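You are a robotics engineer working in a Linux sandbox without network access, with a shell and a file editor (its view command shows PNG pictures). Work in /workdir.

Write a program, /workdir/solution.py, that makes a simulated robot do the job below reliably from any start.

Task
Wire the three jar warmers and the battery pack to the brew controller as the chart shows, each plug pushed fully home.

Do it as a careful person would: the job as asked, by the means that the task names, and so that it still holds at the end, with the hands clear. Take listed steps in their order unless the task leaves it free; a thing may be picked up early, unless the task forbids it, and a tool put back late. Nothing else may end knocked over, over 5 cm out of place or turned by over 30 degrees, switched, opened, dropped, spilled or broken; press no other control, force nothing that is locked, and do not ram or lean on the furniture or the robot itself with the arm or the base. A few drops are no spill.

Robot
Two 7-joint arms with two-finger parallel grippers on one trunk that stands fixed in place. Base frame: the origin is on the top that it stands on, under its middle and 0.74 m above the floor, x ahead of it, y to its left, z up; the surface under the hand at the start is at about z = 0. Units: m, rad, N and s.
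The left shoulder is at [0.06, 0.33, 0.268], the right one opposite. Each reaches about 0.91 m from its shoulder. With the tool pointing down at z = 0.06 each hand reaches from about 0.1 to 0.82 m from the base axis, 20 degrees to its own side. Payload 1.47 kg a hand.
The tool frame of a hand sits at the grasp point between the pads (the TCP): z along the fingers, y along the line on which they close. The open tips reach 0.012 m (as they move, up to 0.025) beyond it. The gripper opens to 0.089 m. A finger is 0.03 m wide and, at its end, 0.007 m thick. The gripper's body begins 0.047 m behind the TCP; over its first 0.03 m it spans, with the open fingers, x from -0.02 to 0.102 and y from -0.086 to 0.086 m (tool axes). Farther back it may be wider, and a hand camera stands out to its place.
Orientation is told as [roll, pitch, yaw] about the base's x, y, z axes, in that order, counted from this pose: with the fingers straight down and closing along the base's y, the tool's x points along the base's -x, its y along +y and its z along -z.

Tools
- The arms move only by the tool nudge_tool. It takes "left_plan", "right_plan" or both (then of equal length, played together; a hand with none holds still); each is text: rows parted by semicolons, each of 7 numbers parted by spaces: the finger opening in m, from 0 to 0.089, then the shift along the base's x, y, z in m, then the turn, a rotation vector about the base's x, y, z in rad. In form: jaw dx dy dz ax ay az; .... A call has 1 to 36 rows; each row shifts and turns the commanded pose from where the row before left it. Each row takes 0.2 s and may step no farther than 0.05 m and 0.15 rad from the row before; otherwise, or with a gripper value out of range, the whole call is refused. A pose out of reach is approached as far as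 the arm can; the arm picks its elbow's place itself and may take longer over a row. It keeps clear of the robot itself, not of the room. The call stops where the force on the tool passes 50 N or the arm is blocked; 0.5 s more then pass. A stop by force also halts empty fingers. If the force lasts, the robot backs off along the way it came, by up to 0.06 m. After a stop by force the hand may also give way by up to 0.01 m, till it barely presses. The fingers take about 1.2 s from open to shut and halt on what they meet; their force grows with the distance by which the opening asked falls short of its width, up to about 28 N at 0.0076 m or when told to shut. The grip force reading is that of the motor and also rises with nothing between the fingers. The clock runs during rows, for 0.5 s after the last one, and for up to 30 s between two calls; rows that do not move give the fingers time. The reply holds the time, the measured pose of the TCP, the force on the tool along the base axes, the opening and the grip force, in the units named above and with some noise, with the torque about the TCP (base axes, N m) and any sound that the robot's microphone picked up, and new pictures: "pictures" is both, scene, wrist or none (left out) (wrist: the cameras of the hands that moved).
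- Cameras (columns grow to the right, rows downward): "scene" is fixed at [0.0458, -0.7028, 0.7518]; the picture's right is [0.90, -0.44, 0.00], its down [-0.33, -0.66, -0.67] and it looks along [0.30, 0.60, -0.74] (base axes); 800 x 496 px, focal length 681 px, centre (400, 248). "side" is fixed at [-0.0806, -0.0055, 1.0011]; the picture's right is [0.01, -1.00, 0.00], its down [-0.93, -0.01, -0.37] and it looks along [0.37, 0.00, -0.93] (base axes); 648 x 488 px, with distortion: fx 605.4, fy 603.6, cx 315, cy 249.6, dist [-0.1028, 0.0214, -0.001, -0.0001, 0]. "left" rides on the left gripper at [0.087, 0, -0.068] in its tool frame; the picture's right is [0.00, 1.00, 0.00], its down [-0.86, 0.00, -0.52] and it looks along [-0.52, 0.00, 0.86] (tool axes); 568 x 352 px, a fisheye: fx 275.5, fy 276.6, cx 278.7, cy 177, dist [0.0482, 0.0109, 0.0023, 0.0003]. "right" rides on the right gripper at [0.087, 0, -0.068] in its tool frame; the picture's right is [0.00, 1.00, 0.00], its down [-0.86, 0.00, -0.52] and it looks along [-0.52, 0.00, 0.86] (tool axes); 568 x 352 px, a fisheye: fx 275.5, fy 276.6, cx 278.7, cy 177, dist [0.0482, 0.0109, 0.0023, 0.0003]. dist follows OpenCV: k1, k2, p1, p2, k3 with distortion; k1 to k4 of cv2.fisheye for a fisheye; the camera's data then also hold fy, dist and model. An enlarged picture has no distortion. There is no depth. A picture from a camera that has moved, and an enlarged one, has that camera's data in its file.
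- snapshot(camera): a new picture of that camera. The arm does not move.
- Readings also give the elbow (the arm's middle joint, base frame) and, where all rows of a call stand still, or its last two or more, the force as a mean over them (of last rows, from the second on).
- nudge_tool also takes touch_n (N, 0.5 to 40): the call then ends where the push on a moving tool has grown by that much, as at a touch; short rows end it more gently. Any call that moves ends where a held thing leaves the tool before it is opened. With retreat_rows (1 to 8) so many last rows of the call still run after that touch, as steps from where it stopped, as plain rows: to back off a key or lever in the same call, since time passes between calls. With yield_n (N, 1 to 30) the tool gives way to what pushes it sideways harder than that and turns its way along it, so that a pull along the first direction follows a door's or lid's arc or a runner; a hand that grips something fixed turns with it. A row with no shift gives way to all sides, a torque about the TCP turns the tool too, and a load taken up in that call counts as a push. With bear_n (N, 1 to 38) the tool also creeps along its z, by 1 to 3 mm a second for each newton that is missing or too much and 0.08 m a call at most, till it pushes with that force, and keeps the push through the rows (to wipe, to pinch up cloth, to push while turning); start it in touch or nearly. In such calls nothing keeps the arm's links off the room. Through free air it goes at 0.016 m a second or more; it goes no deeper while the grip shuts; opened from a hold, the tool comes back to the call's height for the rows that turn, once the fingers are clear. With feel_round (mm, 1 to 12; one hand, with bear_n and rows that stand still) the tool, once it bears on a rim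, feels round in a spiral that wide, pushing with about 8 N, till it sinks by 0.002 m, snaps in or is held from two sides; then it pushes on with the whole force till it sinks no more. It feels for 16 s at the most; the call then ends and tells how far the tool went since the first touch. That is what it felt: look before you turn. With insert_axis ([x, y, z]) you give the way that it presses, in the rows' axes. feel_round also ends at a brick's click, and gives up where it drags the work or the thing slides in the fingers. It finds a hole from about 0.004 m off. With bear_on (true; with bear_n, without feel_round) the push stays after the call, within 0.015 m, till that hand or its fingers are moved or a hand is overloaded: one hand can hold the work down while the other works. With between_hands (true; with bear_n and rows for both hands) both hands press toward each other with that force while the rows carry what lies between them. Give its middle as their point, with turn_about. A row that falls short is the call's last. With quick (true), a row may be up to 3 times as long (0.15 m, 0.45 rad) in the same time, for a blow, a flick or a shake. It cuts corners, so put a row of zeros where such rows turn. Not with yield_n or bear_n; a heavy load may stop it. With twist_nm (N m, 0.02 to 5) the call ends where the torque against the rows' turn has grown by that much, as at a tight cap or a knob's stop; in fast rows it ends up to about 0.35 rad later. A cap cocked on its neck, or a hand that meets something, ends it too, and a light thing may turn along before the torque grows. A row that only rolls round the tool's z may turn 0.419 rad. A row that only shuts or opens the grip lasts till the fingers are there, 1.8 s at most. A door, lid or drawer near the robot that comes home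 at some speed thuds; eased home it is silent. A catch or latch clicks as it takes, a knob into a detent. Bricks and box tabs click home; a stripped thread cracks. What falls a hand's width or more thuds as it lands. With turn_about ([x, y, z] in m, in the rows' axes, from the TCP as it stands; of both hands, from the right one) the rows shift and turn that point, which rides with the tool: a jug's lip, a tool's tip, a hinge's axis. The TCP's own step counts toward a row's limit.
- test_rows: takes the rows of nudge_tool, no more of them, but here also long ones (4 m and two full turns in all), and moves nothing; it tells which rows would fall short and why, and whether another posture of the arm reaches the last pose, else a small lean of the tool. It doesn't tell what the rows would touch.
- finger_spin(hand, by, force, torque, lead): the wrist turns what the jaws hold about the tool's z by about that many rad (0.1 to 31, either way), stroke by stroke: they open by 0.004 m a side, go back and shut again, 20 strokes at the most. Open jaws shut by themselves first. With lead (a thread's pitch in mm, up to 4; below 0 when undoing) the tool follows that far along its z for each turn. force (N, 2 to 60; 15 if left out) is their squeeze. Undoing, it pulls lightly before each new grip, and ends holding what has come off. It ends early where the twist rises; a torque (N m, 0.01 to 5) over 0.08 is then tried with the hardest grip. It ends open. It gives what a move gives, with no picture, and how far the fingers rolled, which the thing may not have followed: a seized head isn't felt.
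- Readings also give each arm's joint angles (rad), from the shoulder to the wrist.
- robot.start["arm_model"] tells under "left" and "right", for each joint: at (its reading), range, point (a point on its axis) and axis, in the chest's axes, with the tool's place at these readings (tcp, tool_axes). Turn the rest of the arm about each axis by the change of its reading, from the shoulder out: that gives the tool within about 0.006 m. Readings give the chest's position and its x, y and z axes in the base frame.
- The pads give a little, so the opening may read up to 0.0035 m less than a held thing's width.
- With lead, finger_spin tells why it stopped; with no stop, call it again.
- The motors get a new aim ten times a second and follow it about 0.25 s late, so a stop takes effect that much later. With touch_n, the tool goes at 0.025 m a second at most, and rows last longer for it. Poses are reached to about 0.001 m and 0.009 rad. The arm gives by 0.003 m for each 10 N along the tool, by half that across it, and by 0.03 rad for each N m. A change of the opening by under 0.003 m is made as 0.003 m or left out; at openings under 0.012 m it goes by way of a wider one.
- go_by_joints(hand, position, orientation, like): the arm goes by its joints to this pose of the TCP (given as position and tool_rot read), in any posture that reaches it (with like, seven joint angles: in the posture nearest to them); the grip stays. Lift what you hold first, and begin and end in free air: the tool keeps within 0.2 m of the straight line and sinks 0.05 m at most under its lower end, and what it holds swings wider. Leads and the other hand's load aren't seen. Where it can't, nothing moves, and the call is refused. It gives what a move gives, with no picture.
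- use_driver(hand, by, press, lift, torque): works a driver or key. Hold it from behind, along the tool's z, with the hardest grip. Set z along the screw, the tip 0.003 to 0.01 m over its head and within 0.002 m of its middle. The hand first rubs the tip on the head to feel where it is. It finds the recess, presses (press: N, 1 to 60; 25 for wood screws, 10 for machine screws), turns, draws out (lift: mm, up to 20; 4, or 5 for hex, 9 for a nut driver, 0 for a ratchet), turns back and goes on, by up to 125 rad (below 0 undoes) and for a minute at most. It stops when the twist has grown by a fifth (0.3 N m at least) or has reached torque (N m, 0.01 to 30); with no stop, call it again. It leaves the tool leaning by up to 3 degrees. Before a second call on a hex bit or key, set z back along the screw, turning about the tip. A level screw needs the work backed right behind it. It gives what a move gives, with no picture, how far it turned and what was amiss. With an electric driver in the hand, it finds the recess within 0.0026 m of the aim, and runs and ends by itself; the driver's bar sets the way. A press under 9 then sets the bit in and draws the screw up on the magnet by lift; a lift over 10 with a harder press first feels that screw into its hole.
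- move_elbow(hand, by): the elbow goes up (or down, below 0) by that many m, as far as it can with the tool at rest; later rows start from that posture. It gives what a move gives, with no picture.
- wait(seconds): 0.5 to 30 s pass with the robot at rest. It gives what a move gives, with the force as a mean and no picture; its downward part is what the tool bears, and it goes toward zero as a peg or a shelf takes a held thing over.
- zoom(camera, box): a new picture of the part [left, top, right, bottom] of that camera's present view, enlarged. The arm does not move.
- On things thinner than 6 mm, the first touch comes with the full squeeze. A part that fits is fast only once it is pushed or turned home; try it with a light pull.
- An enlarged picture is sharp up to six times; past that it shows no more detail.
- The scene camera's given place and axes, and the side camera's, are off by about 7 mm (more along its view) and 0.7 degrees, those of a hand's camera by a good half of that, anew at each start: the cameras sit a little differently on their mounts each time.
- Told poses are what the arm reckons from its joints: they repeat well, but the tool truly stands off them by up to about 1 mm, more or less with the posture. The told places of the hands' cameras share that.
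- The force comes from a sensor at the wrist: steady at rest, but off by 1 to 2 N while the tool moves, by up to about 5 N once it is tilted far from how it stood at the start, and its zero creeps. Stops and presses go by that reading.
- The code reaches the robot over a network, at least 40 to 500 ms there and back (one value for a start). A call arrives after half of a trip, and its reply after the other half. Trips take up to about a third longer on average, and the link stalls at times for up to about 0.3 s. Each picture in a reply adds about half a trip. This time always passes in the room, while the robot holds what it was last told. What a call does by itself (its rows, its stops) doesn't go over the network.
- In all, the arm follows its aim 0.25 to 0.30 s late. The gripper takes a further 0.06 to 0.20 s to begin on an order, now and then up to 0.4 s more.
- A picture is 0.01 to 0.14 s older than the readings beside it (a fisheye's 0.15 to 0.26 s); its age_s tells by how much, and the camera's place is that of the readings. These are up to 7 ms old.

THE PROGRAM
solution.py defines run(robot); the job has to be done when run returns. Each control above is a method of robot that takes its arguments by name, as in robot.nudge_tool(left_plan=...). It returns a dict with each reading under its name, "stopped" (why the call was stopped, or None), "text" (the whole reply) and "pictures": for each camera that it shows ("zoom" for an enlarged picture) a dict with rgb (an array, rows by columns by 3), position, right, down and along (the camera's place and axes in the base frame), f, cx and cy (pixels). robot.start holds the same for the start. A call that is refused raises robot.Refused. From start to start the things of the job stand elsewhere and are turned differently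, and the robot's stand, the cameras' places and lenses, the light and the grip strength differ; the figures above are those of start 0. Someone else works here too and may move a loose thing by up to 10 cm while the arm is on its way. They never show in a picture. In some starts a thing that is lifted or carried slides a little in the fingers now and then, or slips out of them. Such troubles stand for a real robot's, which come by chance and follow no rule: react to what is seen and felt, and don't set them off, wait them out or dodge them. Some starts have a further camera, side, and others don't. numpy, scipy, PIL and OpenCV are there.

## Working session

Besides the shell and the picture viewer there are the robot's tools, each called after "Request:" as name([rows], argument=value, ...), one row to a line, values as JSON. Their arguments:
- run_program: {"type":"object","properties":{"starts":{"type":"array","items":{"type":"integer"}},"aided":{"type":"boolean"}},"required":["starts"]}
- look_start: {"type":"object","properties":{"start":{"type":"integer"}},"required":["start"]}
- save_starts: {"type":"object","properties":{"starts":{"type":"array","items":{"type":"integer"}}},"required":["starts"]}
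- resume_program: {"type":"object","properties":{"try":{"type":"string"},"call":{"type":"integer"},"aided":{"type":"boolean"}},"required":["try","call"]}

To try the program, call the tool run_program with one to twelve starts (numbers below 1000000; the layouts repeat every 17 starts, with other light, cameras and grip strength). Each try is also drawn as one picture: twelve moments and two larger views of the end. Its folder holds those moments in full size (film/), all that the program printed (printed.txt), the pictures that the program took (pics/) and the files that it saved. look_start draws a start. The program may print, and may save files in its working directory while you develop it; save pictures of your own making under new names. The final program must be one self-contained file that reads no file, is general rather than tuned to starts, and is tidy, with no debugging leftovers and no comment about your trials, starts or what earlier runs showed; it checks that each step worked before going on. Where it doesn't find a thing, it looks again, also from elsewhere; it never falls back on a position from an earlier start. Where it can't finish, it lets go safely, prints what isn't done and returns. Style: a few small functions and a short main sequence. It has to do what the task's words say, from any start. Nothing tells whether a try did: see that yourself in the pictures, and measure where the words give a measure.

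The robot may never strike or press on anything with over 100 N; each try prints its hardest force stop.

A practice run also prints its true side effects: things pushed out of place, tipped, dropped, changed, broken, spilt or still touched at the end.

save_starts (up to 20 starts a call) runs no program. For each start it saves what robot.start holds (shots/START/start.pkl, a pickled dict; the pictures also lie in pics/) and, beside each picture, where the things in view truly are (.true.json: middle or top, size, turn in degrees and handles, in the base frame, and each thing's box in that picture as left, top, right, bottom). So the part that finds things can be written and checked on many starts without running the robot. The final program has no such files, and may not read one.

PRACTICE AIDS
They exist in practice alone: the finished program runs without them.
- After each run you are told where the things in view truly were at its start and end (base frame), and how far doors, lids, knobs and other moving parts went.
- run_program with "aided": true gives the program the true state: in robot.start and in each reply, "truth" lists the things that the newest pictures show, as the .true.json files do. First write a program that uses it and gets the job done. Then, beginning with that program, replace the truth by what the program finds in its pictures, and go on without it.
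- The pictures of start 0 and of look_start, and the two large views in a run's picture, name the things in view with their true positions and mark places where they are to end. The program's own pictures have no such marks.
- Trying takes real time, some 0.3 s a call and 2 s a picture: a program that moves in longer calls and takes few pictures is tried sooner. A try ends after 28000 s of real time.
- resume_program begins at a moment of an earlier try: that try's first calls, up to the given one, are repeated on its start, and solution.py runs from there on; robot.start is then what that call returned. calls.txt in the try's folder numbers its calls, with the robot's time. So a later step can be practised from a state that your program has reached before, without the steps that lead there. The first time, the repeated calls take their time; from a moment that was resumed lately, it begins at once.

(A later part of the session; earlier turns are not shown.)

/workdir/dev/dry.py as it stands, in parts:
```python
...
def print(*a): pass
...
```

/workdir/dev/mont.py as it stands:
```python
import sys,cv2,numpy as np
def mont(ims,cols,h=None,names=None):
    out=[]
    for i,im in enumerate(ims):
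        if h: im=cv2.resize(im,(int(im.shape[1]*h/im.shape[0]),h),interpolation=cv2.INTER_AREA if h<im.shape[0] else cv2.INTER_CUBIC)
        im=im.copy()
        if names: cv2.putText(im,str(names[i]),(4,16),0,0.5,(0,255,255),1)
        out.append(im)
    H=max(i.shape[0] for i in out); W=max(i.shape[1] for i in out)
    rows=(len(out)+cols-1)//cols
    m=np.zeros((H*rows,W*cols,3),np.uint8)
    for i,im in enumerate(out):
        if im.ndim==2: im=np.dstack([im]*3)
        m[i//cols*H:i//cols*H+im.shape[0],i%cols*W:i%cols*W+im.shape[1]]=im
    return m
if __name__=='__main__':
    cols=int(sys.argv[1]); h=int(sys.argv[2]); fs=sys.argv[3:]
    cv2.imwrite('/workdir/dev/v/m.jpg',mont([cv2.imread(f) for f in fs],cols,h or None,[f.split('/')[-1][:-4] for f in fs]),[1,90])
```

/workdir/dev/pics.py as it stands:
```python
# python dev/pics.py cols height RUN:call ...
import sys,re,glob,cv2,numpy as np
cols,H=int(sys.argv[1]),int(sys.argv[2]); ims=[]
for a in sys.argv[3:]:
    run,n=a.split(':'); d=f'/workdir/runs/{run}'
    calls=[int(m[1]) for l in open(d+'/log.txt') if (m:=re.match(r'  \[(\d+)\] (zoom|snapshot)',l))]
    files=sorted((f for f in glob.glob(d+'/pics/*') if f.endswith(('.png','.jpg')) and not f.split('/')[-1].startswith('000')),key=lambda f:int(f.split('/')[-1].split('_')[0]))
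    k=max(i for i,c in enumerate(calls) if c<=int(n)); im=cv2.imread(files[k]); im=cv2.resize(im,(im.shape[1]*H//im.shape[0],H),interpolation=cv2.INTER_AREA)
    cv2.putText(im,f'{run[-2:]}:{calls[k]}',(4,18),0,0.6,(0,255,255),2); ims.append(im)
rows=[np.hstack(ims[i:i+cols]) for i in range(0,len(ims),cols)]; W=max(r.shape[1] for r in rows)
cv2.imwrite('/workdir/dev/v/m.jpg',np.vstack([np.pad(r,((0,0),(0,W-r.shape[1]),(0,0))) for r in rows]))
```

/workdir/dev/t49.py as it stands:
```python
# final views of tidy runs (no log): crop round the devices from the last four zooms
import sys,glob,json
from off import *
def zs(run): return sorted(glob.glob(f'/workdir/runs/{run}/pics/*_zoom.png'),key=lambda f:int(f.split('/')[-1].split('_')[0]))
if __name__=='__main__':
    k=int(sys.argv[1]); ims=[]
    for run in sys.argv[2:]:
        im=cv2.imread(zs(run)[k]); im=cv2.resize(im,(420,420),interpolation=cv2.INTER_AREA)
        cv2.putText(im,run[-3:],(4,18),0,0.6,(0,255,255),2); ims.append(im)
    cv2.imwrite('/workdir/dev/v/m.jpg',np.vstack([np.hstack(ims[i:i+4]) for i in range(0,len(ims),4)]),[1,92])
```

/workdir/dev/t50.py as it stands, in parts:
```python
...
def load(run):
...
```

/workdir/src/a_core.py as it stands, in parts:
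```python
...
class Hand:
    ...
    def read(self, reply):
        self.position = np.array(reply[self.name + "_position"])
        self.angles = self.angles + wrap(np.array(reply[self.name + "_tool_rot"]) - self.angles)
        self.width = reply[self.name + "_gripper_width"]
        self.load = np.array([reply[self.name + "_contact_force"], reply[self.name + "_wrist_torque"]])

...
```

```bash
cd /workdir; ls runs/045_start175/film runs/045_start178/film; for r in 175 178; do echo == $r; awk '{printf "%s:%s%s ", $1, ($4=="nudge_tool"?"":substr($4,1,1)), sprintf("%.1f",$2-p); p=$2} END{print ""}' runs/045_start$r/calls.txt | tr ' ' '\n' | sed -n '770,1130p' | tr '\n' ' '; echo; done
```

```text
runs/045_start175/film:
00_0s.png
01_81s.png
02_192s.png
03_302s.png
04_604s.png
05_927s.png
06_1273s.png
07_1745s.png
08_2386s.png
09_2787s.png
10_3260s.png
11_3680s.png

runs/045_start178/film:
00_0s.png
01_84s.png
02_258s.png
03_500s.png
04_857s.png
05_1310s.png
06_1808s.png
07_2739s.png
08_3199s.png
09_3737s.png
10_4596s.png
11_5337s.png
== 175
770:2.5 771:z0.0 772:6.3 773:1.8 774:1.6 775:5.9 776:4.6 777:5.6 778:6.0 779:4.8 780:1.4 781:3.0 782:4.8 783:3.4 784:z0.1 785:2.5 786:z0.0 787:2.3 788:z0.1 789:2.7 790:5.6 791:0.8 792:z0.1 793:2.0 794:z0.1 795:2.5 796:z0.0 797:11.0 798:1.6 799:1.8 800:1.7 801:6.3 802:4.7 803:5.3 804:5.3 805:4.8 806:1.4 807:3.0 808:4.8 809:3.4 810:z0.1 811:2.4 812:z0.1 813:2.1 814:z0.0 815:2.7 816:5.6 817:0.8 818:z0.1 819:2.1 820:z0.0 821:2.5 822:z0.1 823:8.0 824:0.8 825:z0.1 826:2.4 827:z0.1 828:2.1 829:z0.0 830:2.7 831:5.6 832:0.8 833:z0.1 834:2.0 835:z0.1 836:2.5 837:z0.0 838:11.7 839:1.8 840:1.6 841:5.9 842:3.9 843:1.6 844:3.5 845:1.4 846:2.0 847:1.4 848:1.8 849:6.8 850:1.6 851:1.0 852:1.0 853:1.1 854:1.0 855:1.0 856:1.0 857:1.0 858:1.0 859:1.0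 860:0.9 861:0.8 862:0.8 863:0.8 864:0.8 865:0.8 866:0.8 867:0.9 868:1.2 869:2.5 870:8.1 871:t0.1 872:7.4 873:g0.8 874:7.9 875:3.0 876:2.2 877:1.8 878:1.6 879:3.6 880:1.4 881:2.0 882:1.4 883:2.3 884:9.8 885:1.6 886:1.0 887:1.0 888:1.0 889:1.1 890:1.0 891:1.0 892:0.8 893:0.8 894:0.8 895:0.8 896:2.7 897:1.6 898:3.8 899:1.4 900:1.4 901:2.2 902:1.4 903:2.8 904:2.2 905:1.3 906:13.0 907:1.6 908:1.0 909:1.1 910:1.0 911:1.0 912:1.0 913:1.0 914:0.8 915:0.9 916:0.8 917:0.8 918:2.6 919:1.6 920:3.6 921:1.5 922:1.4 923:1.9 924:1.4 925:2.7 926:2.2 927:2.8 928:1.0 929:1.0 930:1.1 931:1.0 932:1.0 933:1.0 934:0.8 935:0.8 936:0.8 937:0.8 938:0.9 939:0.8 940:0.8 941:0.8 942:2.6 943:1.7 944:4.0 945:1.4 946:1.4 947:1.9 948:1.5 949:2.6 950:2.2 951:2.3 952:1.0 953:1.0 954:1.0 955:1.0 956:1.0 957:1.0 958:0.9 959:0.8 960:0.8 961:0.8 962:0.8 963:2.6 964:1.6 965:3.9 966:1.4 967:2.0 968:1.4 969:2.4 970:1.0 971:1.0 972:1.0 973:1.0 974:1.0 975:1.0 976:0.9 977:0.8 978:0.8 979:0.8 980:2.6 981:1.6 982:3.9 983:1.4 984:1.5 985:2.1 986:1.5 987:2.7 988:2.3 989:2.2 990:1.0 991:1.0 992:1.0 993:1.0 994:1.0 995:1.1 996:1.0 997:0.8 998:0.8 999:0.8 1000:0.8 1001:0.8 1002:0.9 1003:0.8 1004:0.8 1005:2.6 1006:5.4 1007:1.4 1008:3.0 1009:1.7 1010:t0.1 1011:7.4 1012:g0.9 1013:7.6 1014:2.7 1015:2.6 1016:1.4 1017:3.6 1018:10.4 1019:10.4 1020:3.8 1021:4.8 1022:8.5 1023:1.0 1024:z0.0 1025:2.5 1026:z0.1 1027:2.2 1028:z0.1 1029:2.7 1030:5.6 1031:0.8 1032:z0.1 1033:2.2 1034:z0.3 1035:2.5 1036:z0.0 1037:8.3 1038:0.9 1039:z0.0 1040:2.5 1041:z0.1 1042:2.2 1043:z0.1 1044:2.6 1045:5.7 1046:0.8 1047:z0.0 1048:2.1 1049:z0.1 1050:2.4 1051:z0.1 1052:6.7 1053:1.2 1054:z0.1 1055:1.8 1056:z0.1 1057:2.1 1058:z0.0 1059:2.7 1060:5.6 1061:0.8 1062:z0.1 1063:2.2 1064:z0.1 1065:1.9 1066:z0.1 1067:7.9 1068:1.0 1069:z0.1 1070:1.8 1071:z0.1 1072:2.1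 1073:z0.1 1074:2.6 1075:5.6 1076:0.8 1077:z0.1 1078:2.1 1079:z0.0 1080:1.9 1081:z0.1 1082:3.4 1083:3.1 1084:3.3 1085:t0.0 1086:7.6 1087:g0.9 1088:4.8 1089:7.8 1090:1.0 1091:z0.1 1092:2.4 1093:z0.1 1094:2.3 1095:z0.0 1096:2.7 1097:5.6 1098:0.8 1099:z0.1 1100:2.1 1101:z0.0 1102:2.5 1103:z0.1 1104:8.0 1105:0.8 1106:z0.1 1107:2.5 1108:z0.0 1109:2.1 1110:z0.1 1111:2.6 1112:5.6 1113:0.9 1114:z0.0 1115:2.5 1116:z0.0 1117:2.5 1118:z0.1 1119:7.1 1120:1.2 1121:z0.0 1122:1.9 1123:z0.1 1124:2.0 1125:z0.1 1126:2.7 1127:5.6 1128:0.8 1129:z0.1 1130:2.3 
== 178
770:2.1 771:z0.1 772:2.7 773:5.6 774:0.8 775:z0.1 776:2.3 777:z0.1 778:2.4 779:z0.2 780:9.7 781:1.9 782:1.6 783:5.8 784:4.8 785:5.3 786:5.1 787:4.8 788:1.4 789:3.0 790:4.8 791:3.4 792:z0.1 793:2.5 794:z0.3 795:2.0 796:z0.1 797:2.7 798:5.6 799:0.9 800:z0.0 801:2.1 802:z0.1 803:2.5 804:z0.1 805:8.5 806:0.8 807:z0.1 808:2.5 809:z0.1 810:2.2 811:z0.1 812:2.7 813:5.6 814:0.9 815:z0.0 816:2.1 817:z0.1 818:2.5 819:z0.0 820:11.1 821:1.0 822:1.8 823:1.4 824:5.9 825:3.6 826:1.6 827:3.5 828:1.4 829:2.2 830:1.4 831:2.2 832:8.1 833:1.6 834:1.0 835:1.1 836:1.0 837:1.0 838:1.0 839:1.0 840:1.1 841:1.1 842:0.8 843:0.8 844:0.8 845:0.8 846:0.9 847:0.8 848:0.9 849:0.8 850:1.5 851:2.6 852:7.5 853:t0.1 854:7.2 855:g0.9 856:7.9 857:3.1 858:2.1 859:1.9 860:1.6 861:3.7 862:1.4 863:2.0 864:1.4 865:2.1 866:6.5 867:1.6 868:1.0 869:1.0 870:1.0 871:1.1 872:1.0 873:1.0 874:1.0 875:0.8 876:0.9 877:0.8 878:0.8 879:0.8 880:0.8 881:0.8 882:2.6 883:1.6 884:3.8 885:1.4 886:1.4 887:2.2 888:1.5 889:2.8 890:2.3 891:1.9 892:7.4 893:1.6 894:1.0 895:1.1 896:1.0 897:1.0 898:1.0 899:1.0 900:1.1 901:0.8 902:0.9 903:0.8 904:0.8 905:2.6 906:1.6 907:3.5 908:1.4 909:1.4 910:2.0 911:1.4 912:2.7 913:2.2 914:2.0 915:17.2 916:1.6 917:2.6 918:1.6 919:5.1 920:1.4 921:1.4 922:2.0 923:1.4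 924:2.7 925:2.2 926:1.8 927:17.3 928:1.6 929:1.0 930:1.0 931:1.1 932:1.0 933:1.0 934:0.8 935:0.8 936:0.9 937:0.8 938:0.8 939:2.6 940:1.6 941:4.8 942:1.4 943:2.1 944:1.4 945:2.0 946:16.8 947:1.7 948:1.0 949:1.0 950:1.0 951:1.0 952:1.1 953:1.0 954:0.8 955:0.8 956:0.8 957:0.8 958:2.7 959:1.6 960:4.7 961:1.4 962:1.4 963:2.2 964:1.4 965:2.8 966:2.3 967:2.5 968:1.0 969:1.0 970:1.0 971:1.0 972:1.1 973:0.8 974:0.8 975:1.0 976:0.8 977:2.6 978:5.4 979:1.4 980:3.0 981:1.8 982:t0.1 983:7.0 984:g1.0 985:7.4 986:2.7 987:2.6 988:1.9 989:3.7 990:10.4 991:10.1 992:3.9 993:4.8 994:8.6 995:0.9 996:z0.0 997:2.5 998:z0.1 999:2.1 1000:z0.1 1001:2.7 1002:5.6 1003:0.8 1004:z0.1 1005:2.0 1006:z0.2 1007:2.4 1008:z0.1 1009:7.8 1010:0.8 1011:z0.1 1012:2.5 1013:z0.1 1014:2.1 1015:z0.0 1016:2.7 1017:5.7 1018:0.8 1019:z0.1 1020:2.0 1021:z0.1 1022:2.5 1023:z0.1 1024:6.9 1025:1.2 1026:z0.1 1027:1.9 1028:z0.1 1029:2.1 1030:z0.0 1031:2.7 1032:5.6 1033:0.8 1034:z0.1 1035:2.1 1036:z0.1 1037:1.9 1038:z0.0 1039:8.2 1040:0.8 1041:z0.1 1042:1.9 1043:z0.1 1044:2.1 1045:z0.0 1046:2.7 1047:5.6 1048:0.9 1049:z0.0 1050:2.1 1051:z0.1 1052:1.9 1053:z0.1 1054:3.0 1055:3.0 1056:1.6 1057:t0.1 1058:7.6 1059:g0.8 1060:4.8 1061:7.9 1062:1.0 1063:z0.2 1064:2.5 1065:z0.1 1066:2.2 1067:z0.1 1068:2.7 1069:5.6 1070:0.8 1071:z0.1 1072:2.1 1073:z0.1 1074:2.5 1075:z0.0 1076:7.7 1077:0.8 1078:z0.1 1079:2.5 1080:z0.1 1081:2.1 1082:z0.1 1083:2.7 1084:5.6 1085:0.8 1086:z0.2 1087:2.1 1088:z0.0 1089:2.5 1090:z0.1 1091:6.9 1092:1.2 1093:z0.1 1094:1.9 1095:z0.1 1096:2.0 1097:z0.1 1098:2.7 1099:5.6 1100:0.9 1101:z0.0 1102:2.1 1103:z0.1 1104:1.9 1105:z0.1 1106:8.2 1107:0.9 1108:z0.1 1109:1.8 1110:z0.2 1111:2.0 1112:z0.1 1113:2.7 1114:5.6 1115:0.8 1116:z0.1 1117:2.3 1118:z0.1 1119:1.9 1120:z0.1 1121:3.1 1122:3.0 1123:3.2 1124:t0.1 1125:7.6 1126:g0.9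 1127:4.8 1128:7.8 1129:1.0 1130:z0.1 
```

```bash
cd /workdir/dev; python t50.py 045_start175 white 784 837; cp v/m.jpg v/a.jpg; python t50.py 045_start178 white 766 820; python -c "
import cv2,numpy as np
a,b=cv2.imread('v/a.jpg'),cv2.imread('v/m.jpg'); cv2.imwrite('v/m.jpg',np.vstack([a,b]),[1,92])"
```

```text
796 R fit 0.83 [ 0.3673 -0.0177  0.253 ] tilt 21.0 pose [ 0.3514 -0.0013  0.2796] [ 0.3538 -1.0125 -1.3229]
822 L fit 0.91 [0.3669 0.0125 0.2523] tilt 28.0 pose [ 0.3485 -0.0012  0.2788] [-0.674  -0.7988  1.7563]
837 L fit 0.79 [ 0.3556 -0.0323  0.251 ] tilt 28.0 pose [ 0.334  -0.0254  0.2777] [-0.6747 -0.7825  0.827 ]
779 R fit 0.94 [0.359  0.0305 0.2581] tilt 20.0 pose [0.3368 0.0343 0.2849] [ 0.2968 -1.015  -0.6109]
804 L fit 0.79 [0.3653 0.01   0.2514] tilt 27.0 pose [ 0.3507 -0.0071  0.2783] [-0.6479 -0.7988  1.9531]
819 L fit 0.77 [ 0.3535 -0.0328  0.2521] tilt 26.0 pose [ 0.3319 -0.0316  0.2796] [-0.6151 -0.7806  1.0155]
```

View /workdir/dev/v/m.jpg

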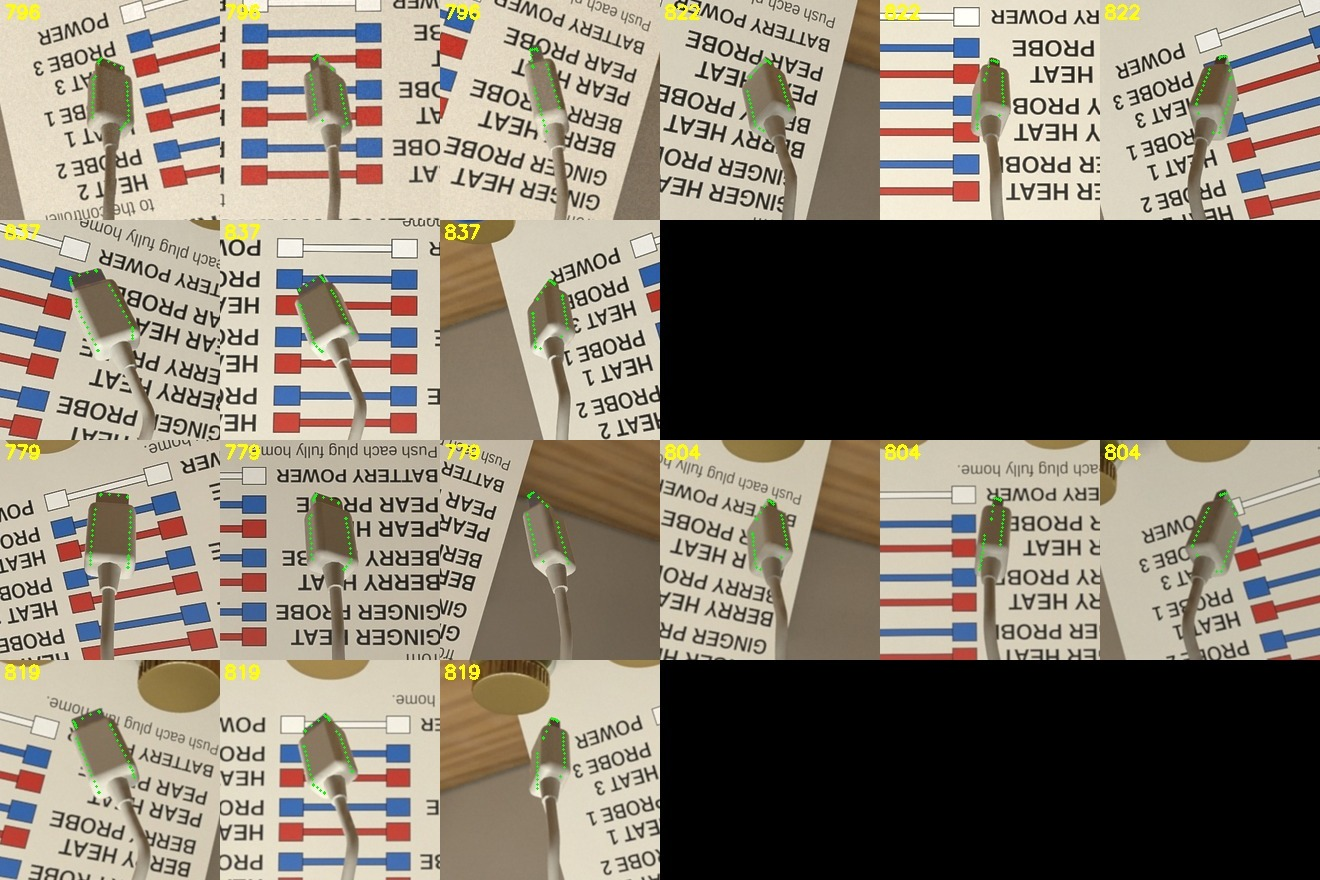

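```bash
cd /workdir; cat > dev/t54.py <<'E'
import re,glob,sys,numpy as np
num=r'-?\d+\.?\d*(?:e-?\d+)?'
PIN=dict(red=9,blue=14,white=9)
R=[]
for f in sorted(glob.glob('/workdir/runs/03[567]_*/log.txt'))+sorted(glob.glob('/workdir/runs/04[134]_*/log.txt')):
    L=open(f,errors='ignore').read().split('\n'); prev=None
    for i,l in enumerate(L):
        if l.startswith(('GRIP pressed','WIRE','TROUBLE')): prev=None
        if not l.startswith('GRIP hover'): continue
        who,col=l.split()[2:4]; P=[]; lev=eas=end=None; ts=[]
        for j in range(i+1,len(L)):
            if L[j].startswith('GRIP'): end=L[j].split()[1]; break
            m=re.match(r'  \[\d+\] t=([\d.]+)',L[j])
            if m: ts.append(float(m[1]))
            if L[j].startswith('  level'): lev=float(re.findall(num,L[j])[2])*1000
            if L[j].startswith('  eased'): eas=[float(x) for x in re.findall(num,L[j])]
            if L[j].startswith('  pushed'): P.append('True' in L[j])
        if eas and P: R.append((f[14:17]+f[-11:-8],who[0],col,PIN[col]-(lev-eas[2]*1000),eas[-1],P[-1],len(P),end,lev,eas[0]*1000,eas[1]*1000))
for col in PIN:
  for who in 'lr':
    A=[r for r in R if r[2]==col and r[1]==who and r[5]]
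    print(col,who,len(A),'gap',np.percentile([r[3] for r in A],[0,5,25,50,75,90,95,100]).round(2),'spring',np.percentile([r[4] for r in A],[50,90,95,100]).round(2))
print([(r[0],r[1],round(r[3],1),round(r[4],2),r[5],r[7][0],round(r[8],1),round(r[9],1)) for r in R if r[2]=='white' and (r[3]>0.4 or r[4]>0.45 or r[7]!='pressed')])
E
python dev/t54.py
cat > dev/t55.py <<'E'
# tidy runs: per insertion attempt: touch time, feel time, pushes, eases
import sys,re
for run in sys.argv[1:]:
    rows=[l.split() for l in open(f'/workdir/runs/{run}/calls.txt')]; t=[float(r[1]) for r in rows]; d=[0]+[b-a for a,b in zip(t,t[1:])]
    s=''.join('z' if r[3]!='nudge_tool' else 'p' if 0.95<x<1.25 else 'e' if x<=0.95 else '.' for r,x in zip(rows,d))
    out=[]
    for m in re.finditer(r'(?<=\.)p{3,}[ep]*(?=\.)',s):
        a,b=m.span(); out.append(f"{a+1}:{m[0].count('p')}/{m[0].count('e')}"+(f"!{d[b+2]:.1f}" if 2.45<d[b]<2.95 else ''))
    print(run[-3:],' '.join(out))
E
python dev/t55.py $(cd runs; ls -d 038_* 045_*)
```

```text
red l 108 gap [-3.3  -1.16 -0.52 -0.4  -0.1   1.43  2.23  3.2 ] spring [0.06 0.28 0.34 0.55]
red r 111 gap [-3.   -0.7  -0.5  -0.3   1.25  2.2   3.3   4.4 ] spring [0.05 0.26 0.31 1.19]
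blue l 103 gap [-4.5  -1.16 -0.2   0.1   0.3   1.6   2.97  3.8 ] spring [0.05 0.23 0.27 0.39]
blue r 108 gap [-1.   -0.27  0.    0.2   1.65  2.73  3.3   5.5 ] spring [0.06 0.26 0.32 0.47]
white l 35 gap [-1.8  -0.33 -0.1   0.1   0.3   1.5   2.36  5.4 ] spring [0.04 0.31 0.32 0.39]
white r 38 gap [-2.9  -0.54  0.1   0.4   1.02  1.82  2.76  3.6 ] spring [0.05 0.24 0.25 0.32]
[('035128', 'l', 1.2, 0.18, True, 'p', 0.4, 1.0), ('035128', 'r', 1.6, 0.18, True, 'p', -1.1, -3.8), ('035129', 'l', 3.2, 0.23, True, 'p', -0.5, -0.9), ('035129', 'r', 1.1, 0.17, True, 'p', 0.0, -5.0), ('035131', 'r', 2.7, -0.07, True, 'p', -1.5, -5.9), ('035132', 'r', 1.1, 0.09, True, 'p', -0.0, -1.4), ('035133', 'r', 1.7, 0.32, True, 'p', -0.3, 0.9), ('035137', 'l', 1.7, 0.3, True, 'p', 0.4, -0.5), ('035137', 'r', 0.8, 0.23, True, 'p', 0.1, -3.0), ('035139', 'r', 1.5, 0.06, True, 'p', 0.4, -1.1), ('035140', 'l', 2.0, 0.25, True, 'p', -0.6, -3.3), ('035140', 'r', 3.1, 0.24, True, 'p', -3.2, -5.0), ('035141', 'l', 1.1, 0.39, True, 'p', 0.1, 0.6), ('035141', 'r', 3.6, 0.08, True, 'p', -1.5, -3.4), ('035142', 'l', 5.4, 0.3, True, 'p', -3.8, 0.1), ('035142', 'r', 2.1, 0.25, True, 'p', -0.6, -0.8), ('035143', 'r', 0.7, 0.27, True, 'p', -0.0, -1.2), ('036144', 'l', 0.4, 0.02, True, 'p', 0.9, 1.1), ('036145', 'r', 1.4, -0.19, False, 'j', -0.5, -0.3), ('036146', 'r', 0.4, 0.16, True, 'p', -0.6, -1.3), ('036147', 'r', 0.4, -0.08, True, 'p', -0.7, -1.2), ('036153', 'r', 0.5, -0.01, True, 'p', -1.2, -0.6), ('036157', 'l', 0.6, 0.07, True, 'p', 1.6, -0.2), ('036159', 'r', 0.6, 0.13, True, 'p', -0.5, 2.4), ('037144', 'r', 0.8, 0.05, True, 'j', -1.0, 0.5), ('037144', 'r', 2.0, 0.18, False, 'j', -0.8, 0.3), ('037144', 'r', -1.9, 0.08, True, 'j', 2.4, 0.5), ('037144', 'r', 1.5, 0.01, True, 'j', -1.1, 0.4), ('037144',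 'r', 0.4, -0.0, True, 'p', -1.0, 0.7), ('037145', 'r', 0.6, 0.01, True, 'p', -0.5, 0.2), ('041165', 'r', 4.1, -0.16, False, 'j', -0.8, -2.6), ('041165', 'r', 1.6, -0.11, False, 'j', 1.3, -2.8), ('041165', 'r', -3.7, 0.42, False, 'j', 1.0, -3.3), ('043165', 'r', 2.7, -0.28, False, 'j', -0.9, -3.2), ('044165', 'r', 4.4, -0.14, False, 'j', -0.8, -2.8), ('044165', 'r', 0.6, -0.02, True, 'p', -1.3, -3.4)]
161 118:8/8!6.0 197:10/9!3.8 226:8/7!0.0 257:7/8 338:9/9 374:8/8!6.1 455:11/8 490:8/5!6.1 601:10/8 684:7/8 715:9/8!6.0 861:9/8!0.1 895:6/4!3.5
162 85:4/5 110:8/8 190:8/6 220:11/6!5.9 323:9/7!0.1 356:5/5 432:9/8 467:8/6 547:7/6 578:10/7!5.9 702:5/6 729:7/5 855:6/8 887:6/5
163 83:9/8!0.1 116:6/7!6.0 192:10/8!0.0 227:7/5!5.9 304:8/8 337:5/7 413:10/8 448:5/6!5.9 524:9/7!0.0 557:9/7!6.1 637:7/6!0.0 665:5/3 788:9/7!0.0 819:8/4!5.9
164 83:9/7 116:9/7 195:11/8 232:9/7!6.0 332:11/8 368:4/5!6.0 440:12/7 477:6/7 556:9/7!0.2 587:11/8 759:9/8 792:7/4 917:9/8!0.1 949:10/7
165 83:9/8!0.1 117:6/7!3.4 140:9/8 221:9/8 256:8/6!6.1 335:7/8 368:7/8 449:10/8 485:8/5!6.1 563:11/7 597:11/8 681:9/8 714:7/7 857:8/8 889:6/4!4.7 909:5/4!4.2 928:12/6!4.3
166 91:8/0 125:8/0 207:8/0 239:6/0 321:8/0 354:8/0 436:8/0 467:7/0 548:8/0 583:8/0 662:7/0 695:7/0 825:8/0 855:6/0
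167 88:12/1 119:13/0!6.1 213:4/0 218:8/1 246:11/0!6.1 320:20/0 359:12/0!6.1 435:16/0 469:10/0 567:15/0 602:10/3!6.1 678:4/0 719:19/0 855:18/0!6.2
168 84:12/1 113:4/0 118:11/2 196:15/2!0.3 231:13/1 309:16/2 345:12/3 424:20/1 461:13/1 539:17/2 576:16/1 659:3/0 692:12/2 821:15/2!0.3 855:10/1
169 83:9/6!0.1 113:10/8!6.1 194:11/7!0.1 229:8/8!5.9 310:10/7 345:7/7!6.0 424:10/8 458:7/7 536:10/7!0.1 570:9/7!6.0 651:6/8!3.7 675:10/7!3.7 702:8/8!4.0 725:10/8!3.5 753:8/8!3.9 781:9/8!0.1 813:7/7!5.9 941:7/7 973:6/3!6.0
170 83:9/7!0.1 114:9/8!6.0 194:11/8!0.1 228:6/8!5.9 326:11/8 361:6/6 439:9/8 474:7/8!5.9 554:8/8 586:10/8!6.0 688:10/8 724:8/5!5.9 850:9/7 884:6/4!5.9
171 85:8/7 116:9/8 198:5/0 229:7/5!6.0 305:9/7 339:9/6!6.0 419:12/7 454:7/4!6.0 528:9/8 563:10/7 644:13/4 679:9/6!6.1 822:11/6 857:7/4
172 83:7/0 116:15/1 198:3/0 202:10/3 233:11/1 310:15/2 343:11/1 420:15/2 455:9/2 532:14/2 566:3/0 570:10/3 647:16/1 681:12/2 810:13/2 843:9/2!3.7 864:9/1
173 85:5/8 114:6/10 226:6/10 472:5/7 684:8/8!0.0
174 88:3/0 92:9/0!0.3 121:11/0 200:12/0!0.2 229:14/0!6.2 317:8/1 345:3/0 350:8/0!6.2 424:4/0 429:8/0!0.3 459:9/0 538:11/0!0.3 566:4/0 572:10/0!6.1 652:7/0 678:13/0 810:3/0 814:9/0 843:7/0!6.3
175 84:7/8!0.1 116:9/8!6.0 197:7/7!0.0 226:9/6!6.0 327:10/7!0.0 359:8/5!6.0 437:9/8 470:7/7 550:8/8 586:12/8!6.0 692:9/8!0.0 728:4/5!5.8 851:10/8!0.1 886:6/4!3.8 908:6/4!3.6 928:6/8!4.0 952:6/5!3.9 970:6/4!3.9 990:7/8!1.4
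176 85:8/3 112:12/5 193:9/5!0.2 222:9/6!6.0 303:9/6!0.1 333:13/5!6.2 414:12/6 450:9/3!6.0 527:10/6 559:11/5!6.1 638:11/7!0.2 673:7/6 801:8/5 830:7/2
177 85:5/0 91:9/0!0.3 118:12/0!6.1 193:5/0 201:8/0 229:7/0!6.1 303:16/0 337:14/0!6.1 420:11/0!0.3 449:3/0 453:9/0 528:3/0 532:10/0 560:14/0!6.3 643:9/0 672:13/1 802:6/0 809:8/0 835:9/0
178 87:8/8 121:9/8!6.0 201:10/8 235:12/7!5.9 317:9/8 352:6/6!6.1 427:10/8 463:7/7!6.0 542:9/8 577:9/8 660:5/8 689:9/7!6.0 834:8/8 868:7/7!3.8 894:7/4!3.5 929:5/5!4.8 948:6/4!4.7 968:6/3!1.4
179 83:10/6!0.1 116:7/8!4.5 141:11/3 221:11/7 255:9/5!6.0 336:11/7!0.1 369:10/4!6.1 448:7/8 481:8/7!6.1 559:9/6 590:8/8!6.1 762:3/0 794:6/4
180 83:12/3 116:13/3!6.2 195:13/2 228:9/1!6.2 301:15/2!0.3 335:14/3!6.1 415:17/3!0.2 452:12/2!6.2 531:13/2 564:15/3!6.2 647:11/3 681:8/2 806:14/2!0.2 841:7/1!6.1
181 120:7/7 198:10/8!0.0 235:10/9!5.9 340:12/8 450:12/8 486:7/8!5.9 566:8/8 600:12/8 706:7/8!0.0 738:8/8 871:11/8 908:6/4!4.3 930:6/4!3.8 952:6/5!4.0 975:6/7!3.9 997:7/4
182 84:3/0 91:10/0 120:4/0 125:11/0 205:3/0 209:10/0 240:10/0 320:3/0 324:7/1 354:10/0 428:4/0 436:10/0 467:3/0 536:3/0 542:10/0 571:13/0!6.3 649:4/0 654:12/0 688:11/0!6.3 832:10/0 860:5/0 866:7/0!6.1
183 83:8/8!0.1 114:9/7 194:11/7!0.0 227:9/8!5.9 308:8/8 340:8/8 420:10/8 454:6/8 532:9/8 566:7/8 645:9/8 678:8/8 822:10/8!0.1 857:8/4!6.0
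184 100:10/8 137:6/5!6.0 213:11/8 250:5/8 329:9/8 362:7/5!6.0 437:8/5 468:9/8 553:8/8 587:7/8!6.0 690:11/8 727:7/5!6.0 825:8/5!0.1 855:7/8!6.2
```

```bash
cd /workdir; for r in 175:875 175:1005 178:857 178:977 181:895 181:1008; do echo $r $(sed -n "${r#*:}p" runs/045_start${r%:*}/calls.txt); done; ls runs/045_start181/film; grep -n "GRIP [jp].* white" runs/037_start144/log.txt runs/036_start145/log.txt runs/036_start159/log.txt runs/037_start145/log.txt | cut -c1-110; sed -n '1,200p' runs/045_start181/calls.txt >/dev/null; awk 'NR>=893{printf "%s:%s%s ", $1, ($4=="nudge_tool"?"":substr($4,1,1)), sprintf("%.1f",$2-p)} {p=$2} END{print ""}' runs/045_start181/calls.txt
```

```text
175:875 875 1969.5 s nudge_tool
175:1005 1005 2179.9 s nudge_tool
178:857 857 1889.2 s nudge_tool
178:977 977 2135.0 s nudge_tool
181:895 895 1942.7 s go_by_joints
181:1008 1008 2160.1 s nudge_tool
00_0s.png
01_54s.png
02_112s.png
03_193s.png
04_312s.png
05_485s.png
06_794s.png
07_981s.png
08_1214s.png
09_1498s.png
10_1866s.png
11_2194s.png
runs/037_start144/log.txt:1128:GRIP pressed left white call 885 width 0.0172 truth None ('front-socket', [1.0,
runs/037_start144/log.txt:1172:GRIP jammed right white call 915 width 0.0168 truth None ('front-socket', [0.3,
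runs/037_start144/log.txt:1210:GRIP jammed right white call 940 width 0.0168 truth None ('front-socket', [0.3,
runs/037_start144/log.txt:1246:GRIP jammed right white call 963 width 0.0168 truth None ('front-socket', [0.3,
runs/037_start144/log.txt:1281:GRIP jammed right white call 985 width 0.0168 truth None ('front-socket', [0.1,
runs/037_start144/log.txt:1320:GRIP pressed right white call 1009 width 0.0168 truth None ('front-socket', [0.
runs/036_start145/log.txt:1207:GRIP pressed left white call 925 width 0.0173 truth None ('front-socket', [-0.8
runs/036_start145/log.txt:1250:GRIP jammed right white call 955 width 0.0173 truth None ('front-socket', [-0.3
runs/036_start145/log.txt:1286:GRIP pressed right white call 977 width 0.0167 truth None ('front-socket', [-0.
runs/036_start159/log.txt:1115:GRIP pressed left white call 858 width 0.0167 truth None ('front-socket', [2.3,
runs/036_start159/log.txt:1156:GRIP pressed right white call 886 width 0.0167 truth None ('front-socket', [2.4
runs/037_start145/log.txt:1140:GRIP pressed left white call 871 width 0.0167 truth None ('front-socket', [2.6,
runs/037_start145/log.txt:1181:GRIP pressed right white call 899 width 0.0167 truth None ('front-socket', [0.3
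893:t0.1 894:7.2 895:g1.1 896:7.9 897:3.0 898:2.2 899:1.7 900:1.6 901:3.3 902:1.4 903:2.0 904:1.4 905:1.8 906:15.5 907:1.5 908:1.1 909:1.0 910:1.0 911:1.0 912:1.0 913:0.8 914:0.8 915:0.8 916:1.0 917:0.7 918:2.6 919:1.7 920:4.3 921:1.4 922:1.4 923:2.2 924:1.4 925:2.8 926:2.3 927:2.5 928:8.4 929:1.6 930:1.0 931:1.0 932:1.0 933:1.0 934:1.0 935:1.0 936:0.9 937:0.8 938:0.8 939:0.8 940:2.6 941:1.6 942:3.8 943:1.4 944:1.4 945:2.0 946:1.3 947:2.7 948:2.3 949:2.1 950:17.1 951:1.7 952:1.0 953:1.0 954:1.0 955:1.0 956:1.0 957:1.0 958:0.8 959:0.8 960:0.8 961:0.8 962:0.8 963:2.6 964:1.6 965:4.0 966:1.4 967:1.4 968:1.9 969:1.4 970:2.7 971:2.1 972:2.2 973:8.1 974:1.6 975:1.0 976:1.0 977:1.0 978:1.0 979:1.0 980:1.0 981:0.8 982:0.8 983:0.8 984:0.8 985:0.8 986:0.8 987:0.8 988:2.6 989:1.6 990:3.9 991:1.4 992:1.8 993:1.4 994:2.0 995:1.4 996:2.3 997:1.0 998:1.0 999:1.0 1000:1.0 1001:1.0 1002:1.0 1003:1.2 1004:0.8 1005:0.8 1006:0.8 1007:0.8 1008:1.6 1009:2.5 1010:3.0 1011:6.0 1012:t0.0 1013:5.2 1014:g1.2 1015:3.6 1016:z0.1 1017:z0.1 1018:7.8 1019:z0.1 1020:z0.1 1021:g2.5 1022:g1.9 
```

```bash
cd /workdir; python dev/pics.py 4 400 037_start144:915 037_start144:940 037_start144:963 037_start144:985 037_start144:1009 036_start145:955 036_start145:977 036_start159:886; sed -n '1140,1172p' runs/037_start144/log.txt | grep -v "^  \[" | cut -c1-100;  sed -n '1250,1281p' runs/037_start144/log.txt | grep -v "^  \[" | cut -c1-100
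```

```text
GRIP hover right white call 897 width 0.0172 truth None ('front-socket', [-0.5, -0.6, 21.5])
  level [-0.027   0.0003 -0.001 ]
  touched [ 0.0001 -0.0003 -0.0009]
  felt [ 0.0003  0.0024 -0.0046] [ 0.026  -0.723  -3.1832] True
  pushed [ 0.0003  0.0024 -0.0046] [ 0.1 -0.3  0. ] -0.004328105566546363 -0.7329999999999999 False
  pushed [ 0.0002  0.0024 -0.0046] [-1.   0.   6.6] -0.03073275172902335 -0.7369999999999999 False
  pushed [ 0.0003  0.0024 -0.0053] [-3.2 -0.3 14.6] 0.03722345329698378 -0.7380000000000002 False
  pushed [ 0.0003  0.0023 -0.0054] [-2.   0.2 19.2] 0.00704844151287932 -0.736 False
  pushed [ 0.0004  0.0024 -0.0083] [-2.9  0.1 18.5] 0.13449420409595167 -0.7350000000000001 False
  pushed [ 0.0004  0.0026 -0.0092] [-2.5 -0.5 23.8] 0.12804983188695743 -0.7239999999999999 True
  pushed [ 0.0004  0.0025 -0.0092] [-2.4  1.1 28.5] 0.11395895109757985 -0.7239999999999999 True
  ran on 0.9422255717695637
  eased [ 0.0005  0.0026 -0.0092] [2.2 0.8 2.3] 0.04984267404197287
GRIP jammed right white call 915 width 0.0168 truth None ('front-socket', [0.3, 2.6, -0.2])
GRIP hover right white call 966 width 0.0168 truth None ('front-socket', [0.4, -0.0, 23.5])
  level [-0.0263  0.0008 -0.0011]
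  touched [ 0.0002  0.0023 -0.0036]
  pushed [ 0.0002  0.0023 -0.0036] [-0.4  0.  -0.4] 0.0218133560118164 -0.7089999999999999 False
  pushed [ 0.0002  0.0024 -0.0036] [-2.  -0.1  6.9] 0.12807557703503253 -0.712 False
  pushed [ 0.      0.0026 -0.0046] [-3.3 -0.5 12.9] 0.0734209772178187 -0.708 False
  pushed [ 0.0004  0.0025 -0.0055] [-1.8  0.2 15.4] 0.050528485677617224 -0.7069999999999999 False
  pushed [ 0.0002  0.0024 -0.0069] [-2.3  0.4 16.5] 0.04627994388159997 -0.7090000000000001 False
  pushed [ 0.0004  0.0026 -0.0079] [-3.6  0.6 22.6] 0.06316264174360436 -0.7069999999999999 False
  pushed [ 0.0003  0.0024 -0.0086] [-4.1 -0.7 29.3] 0.14466766022913283 -0.7069999999999999 True
  ran on 0.6989159634679353
  eased [ 0.0004  0.0024 -0.0086] [ 2.6 -0.6  2. ] 0.012381794342705005
GRIP jammed right white call 985 width 0.0168 truth None ('front-socket', [0.1, 2.5, 0.4])
```

View /workdir/dev/v/m.jpg

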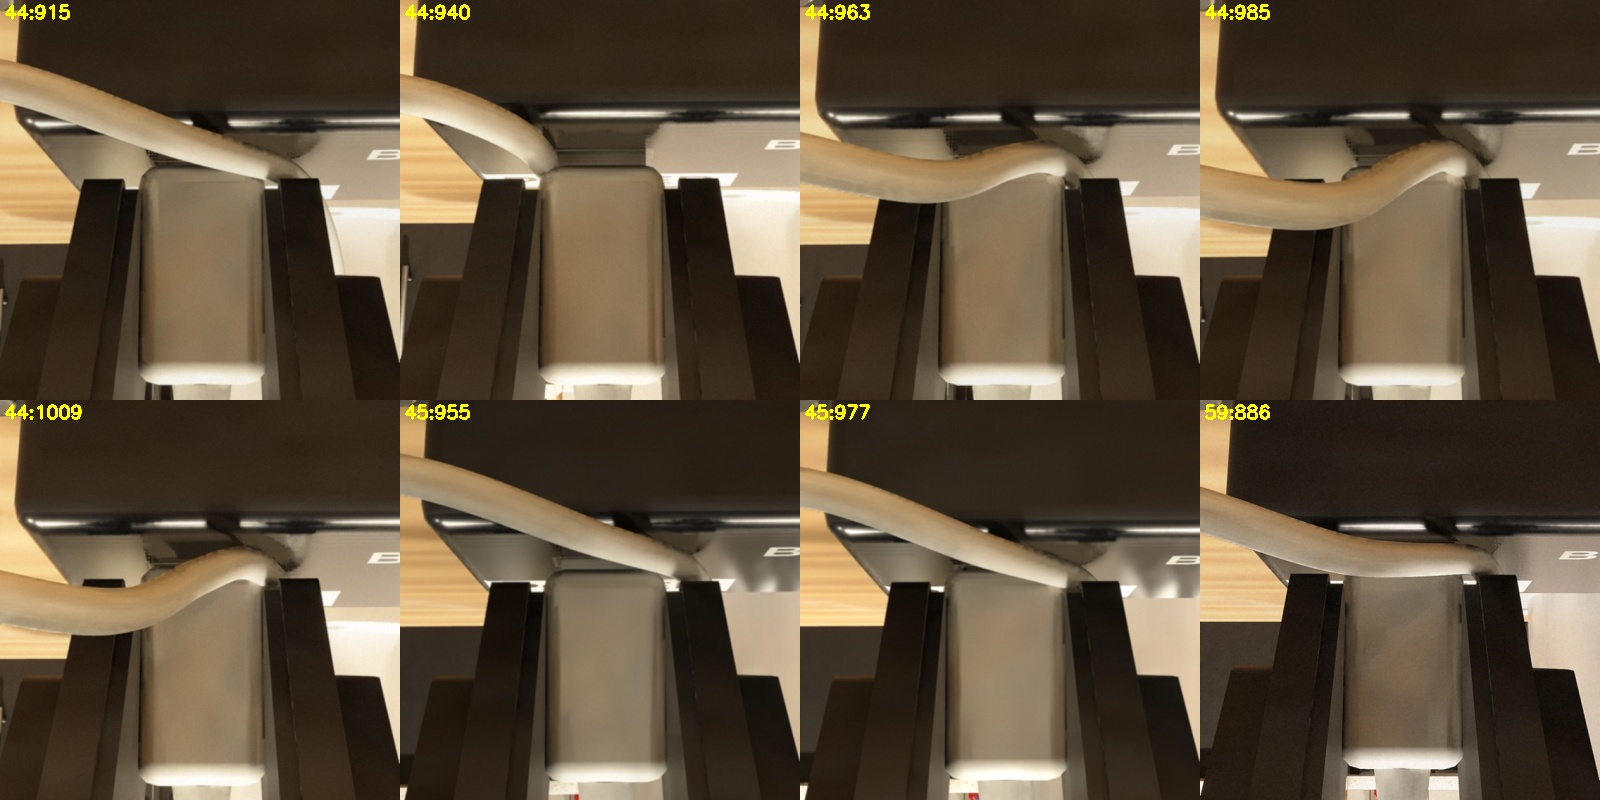

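```bash
cd /workdir
cd dev; python t50.py 045_start175 white 1024 1081; cp v/m.jpg v/a.jpg; python t50.py 045_start178 white 996 1053; python -c "
import cv2,numpy as np
a,b=cv2.imread('v/a.jpg'),cv2.imread('v/m.jpg'); cv2.imwrite('v/m.jpg',np.vstack([a,b]),[1,92])"; grep -n "zoom\|go_by" ../runs/045_start179/calls.txt | sed -n '/^6[0-9][0-9]:/p;/^7[0-2][0-9]:/p' | cut -d' ' -f1,4 | cut -d: -f2 | tr '\n' ' '; echo;  grep -n "zoom\|go_by" ../runs/038_start162/calls.txt | sed -n '/^6[0-9][0-9]:/p' | cut -d' ' -f1,4 | cut -d: -f2 | tr '\n' ' '
```

```text
1036 R fit 0.15 [0.348  0.0528 0.1651] tilt 36.0 pose [0.3186 0.0551 0.184 ] [ 0.3035 -1.3396 -0.4175]
1051 R fit 0.04 [ 0.3265 -0.0595  0.1759] tilt 33.0 pose [ 0.2989 -0.0676  0.1959] [ 0.2011 -1.3074  0.053 ]
1066 R fit 0.00 [ 0.2758 -0.0347  0.2093] tilt 29.0 pose [ 0.278  -0.0086  0.2326] [-0.5922 -1.092  -0.8775]
1081 R fit 0.20 [ 0.2657 -0.0186  0.199 ] tilt 16.0 pose [ 0.2497 -0.0318  0.2272] [ 0.2321 -0.9585  0.3135]
1008 R fit 0.00 [ 0.256  -0.0681  0.2804] tilt 14.0 pose [ 0.2454 -0.0848  0.3093] [ 0.1617 -0.941   0.7356]
1023 R fit 0.00 [0.2587 0.0686 0.2895] tilt 50.0 pose [0.2258 0.0737 0.3006] [-2.5922 -1.5364  2.4448]
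1038 R fit 0.25 [0.3131 0.0934 0.2982] tilt 63.0 pose [0.2783 0.0925 0.3017] [ 2.7752 -1.3023 -2.7712]
1053 R fit 0.20 [ 0.2876 -0.0812  0.3119] tilt 37.0 pose [ 0.259  -0.0899  0.3302] [-0.7071 -1.3006  1.09  ]
611 go_by_joints 613 zoom 614 zoom 617 go_by_joints 619 zoom 633 go_by_joints 635 zoom 636 zoom 638 zoom 639 zoom 641 zoom 642 zoom 648 go_by_joints 654 go_by_joints 656 zoom 657 zoom 661 zoom 671 zoom 673 zoom 675 zoom 679 zoom 681 zoom 683 zoom 696 zoom 698 zoom 700 zoom 704 zoom 706 zoom 708 zoom 721 zoom 723 zoom 725 zoom 729 zoom 
600 go_by_joints 602 zoom 603 zoom 606 go_by_joints 608 zoom 622 go_by_joints 624 zoom 625 zoom 629 zoom 639 zoom 641 zoom 645 zoom 647 zoom 660 zoom 662 zoom 666 zoom 668 zoom 681 zoom 683 zoom 687 zoom 689 zoom 
```

View /workdir/dev/v/m.jpg

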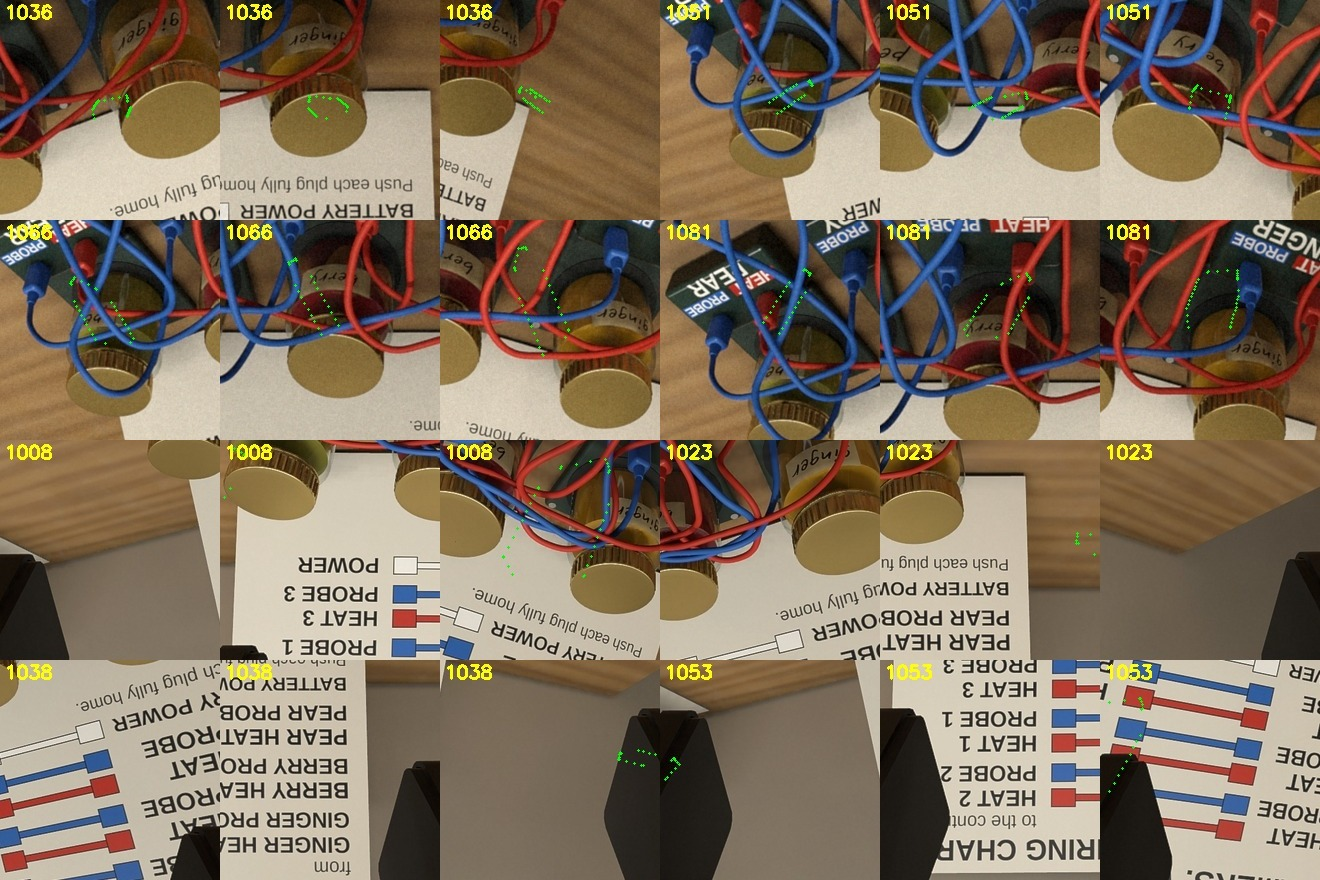

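```bash
cd /workdir; python dev/mont.py 3 340 runs/045_start175/film/{08_2386s,09_2787s,11_3680s}.png runs/045_start178/film/{07_2739s,08_3199s,10_4596s}.png; cp dev/v/m.jpg dev/v/a.jpg; cd dev; python - <<'E'
from t50 import *
ims=[]
for run,cs in (('045_start179',(613,619,635,638,641)),('038_start162',(624,))):
    F,S=load(run)
    for c in cs:
        im=cv2.resize(cv2.imread(F[c]),(275,275),interpolation=cv2.INTER_AREA); cv2.putText(im,f'{run[-3:]}:{c}',(4,18),0,0.6,(0,255,255),2); ims.append(im)
a=cv2.imread('v/a.jpg'); b=np.hstack(ims); W=max(a.shape[1],b.shape[1])
cv2.imwrite('v/m.jpg',np.vstack([np.pad(x,((0,0),(0,W-x.shape[1]),(0,0))) for x in (a,b)]),[1,92])
E
```

```text
(no output)
```

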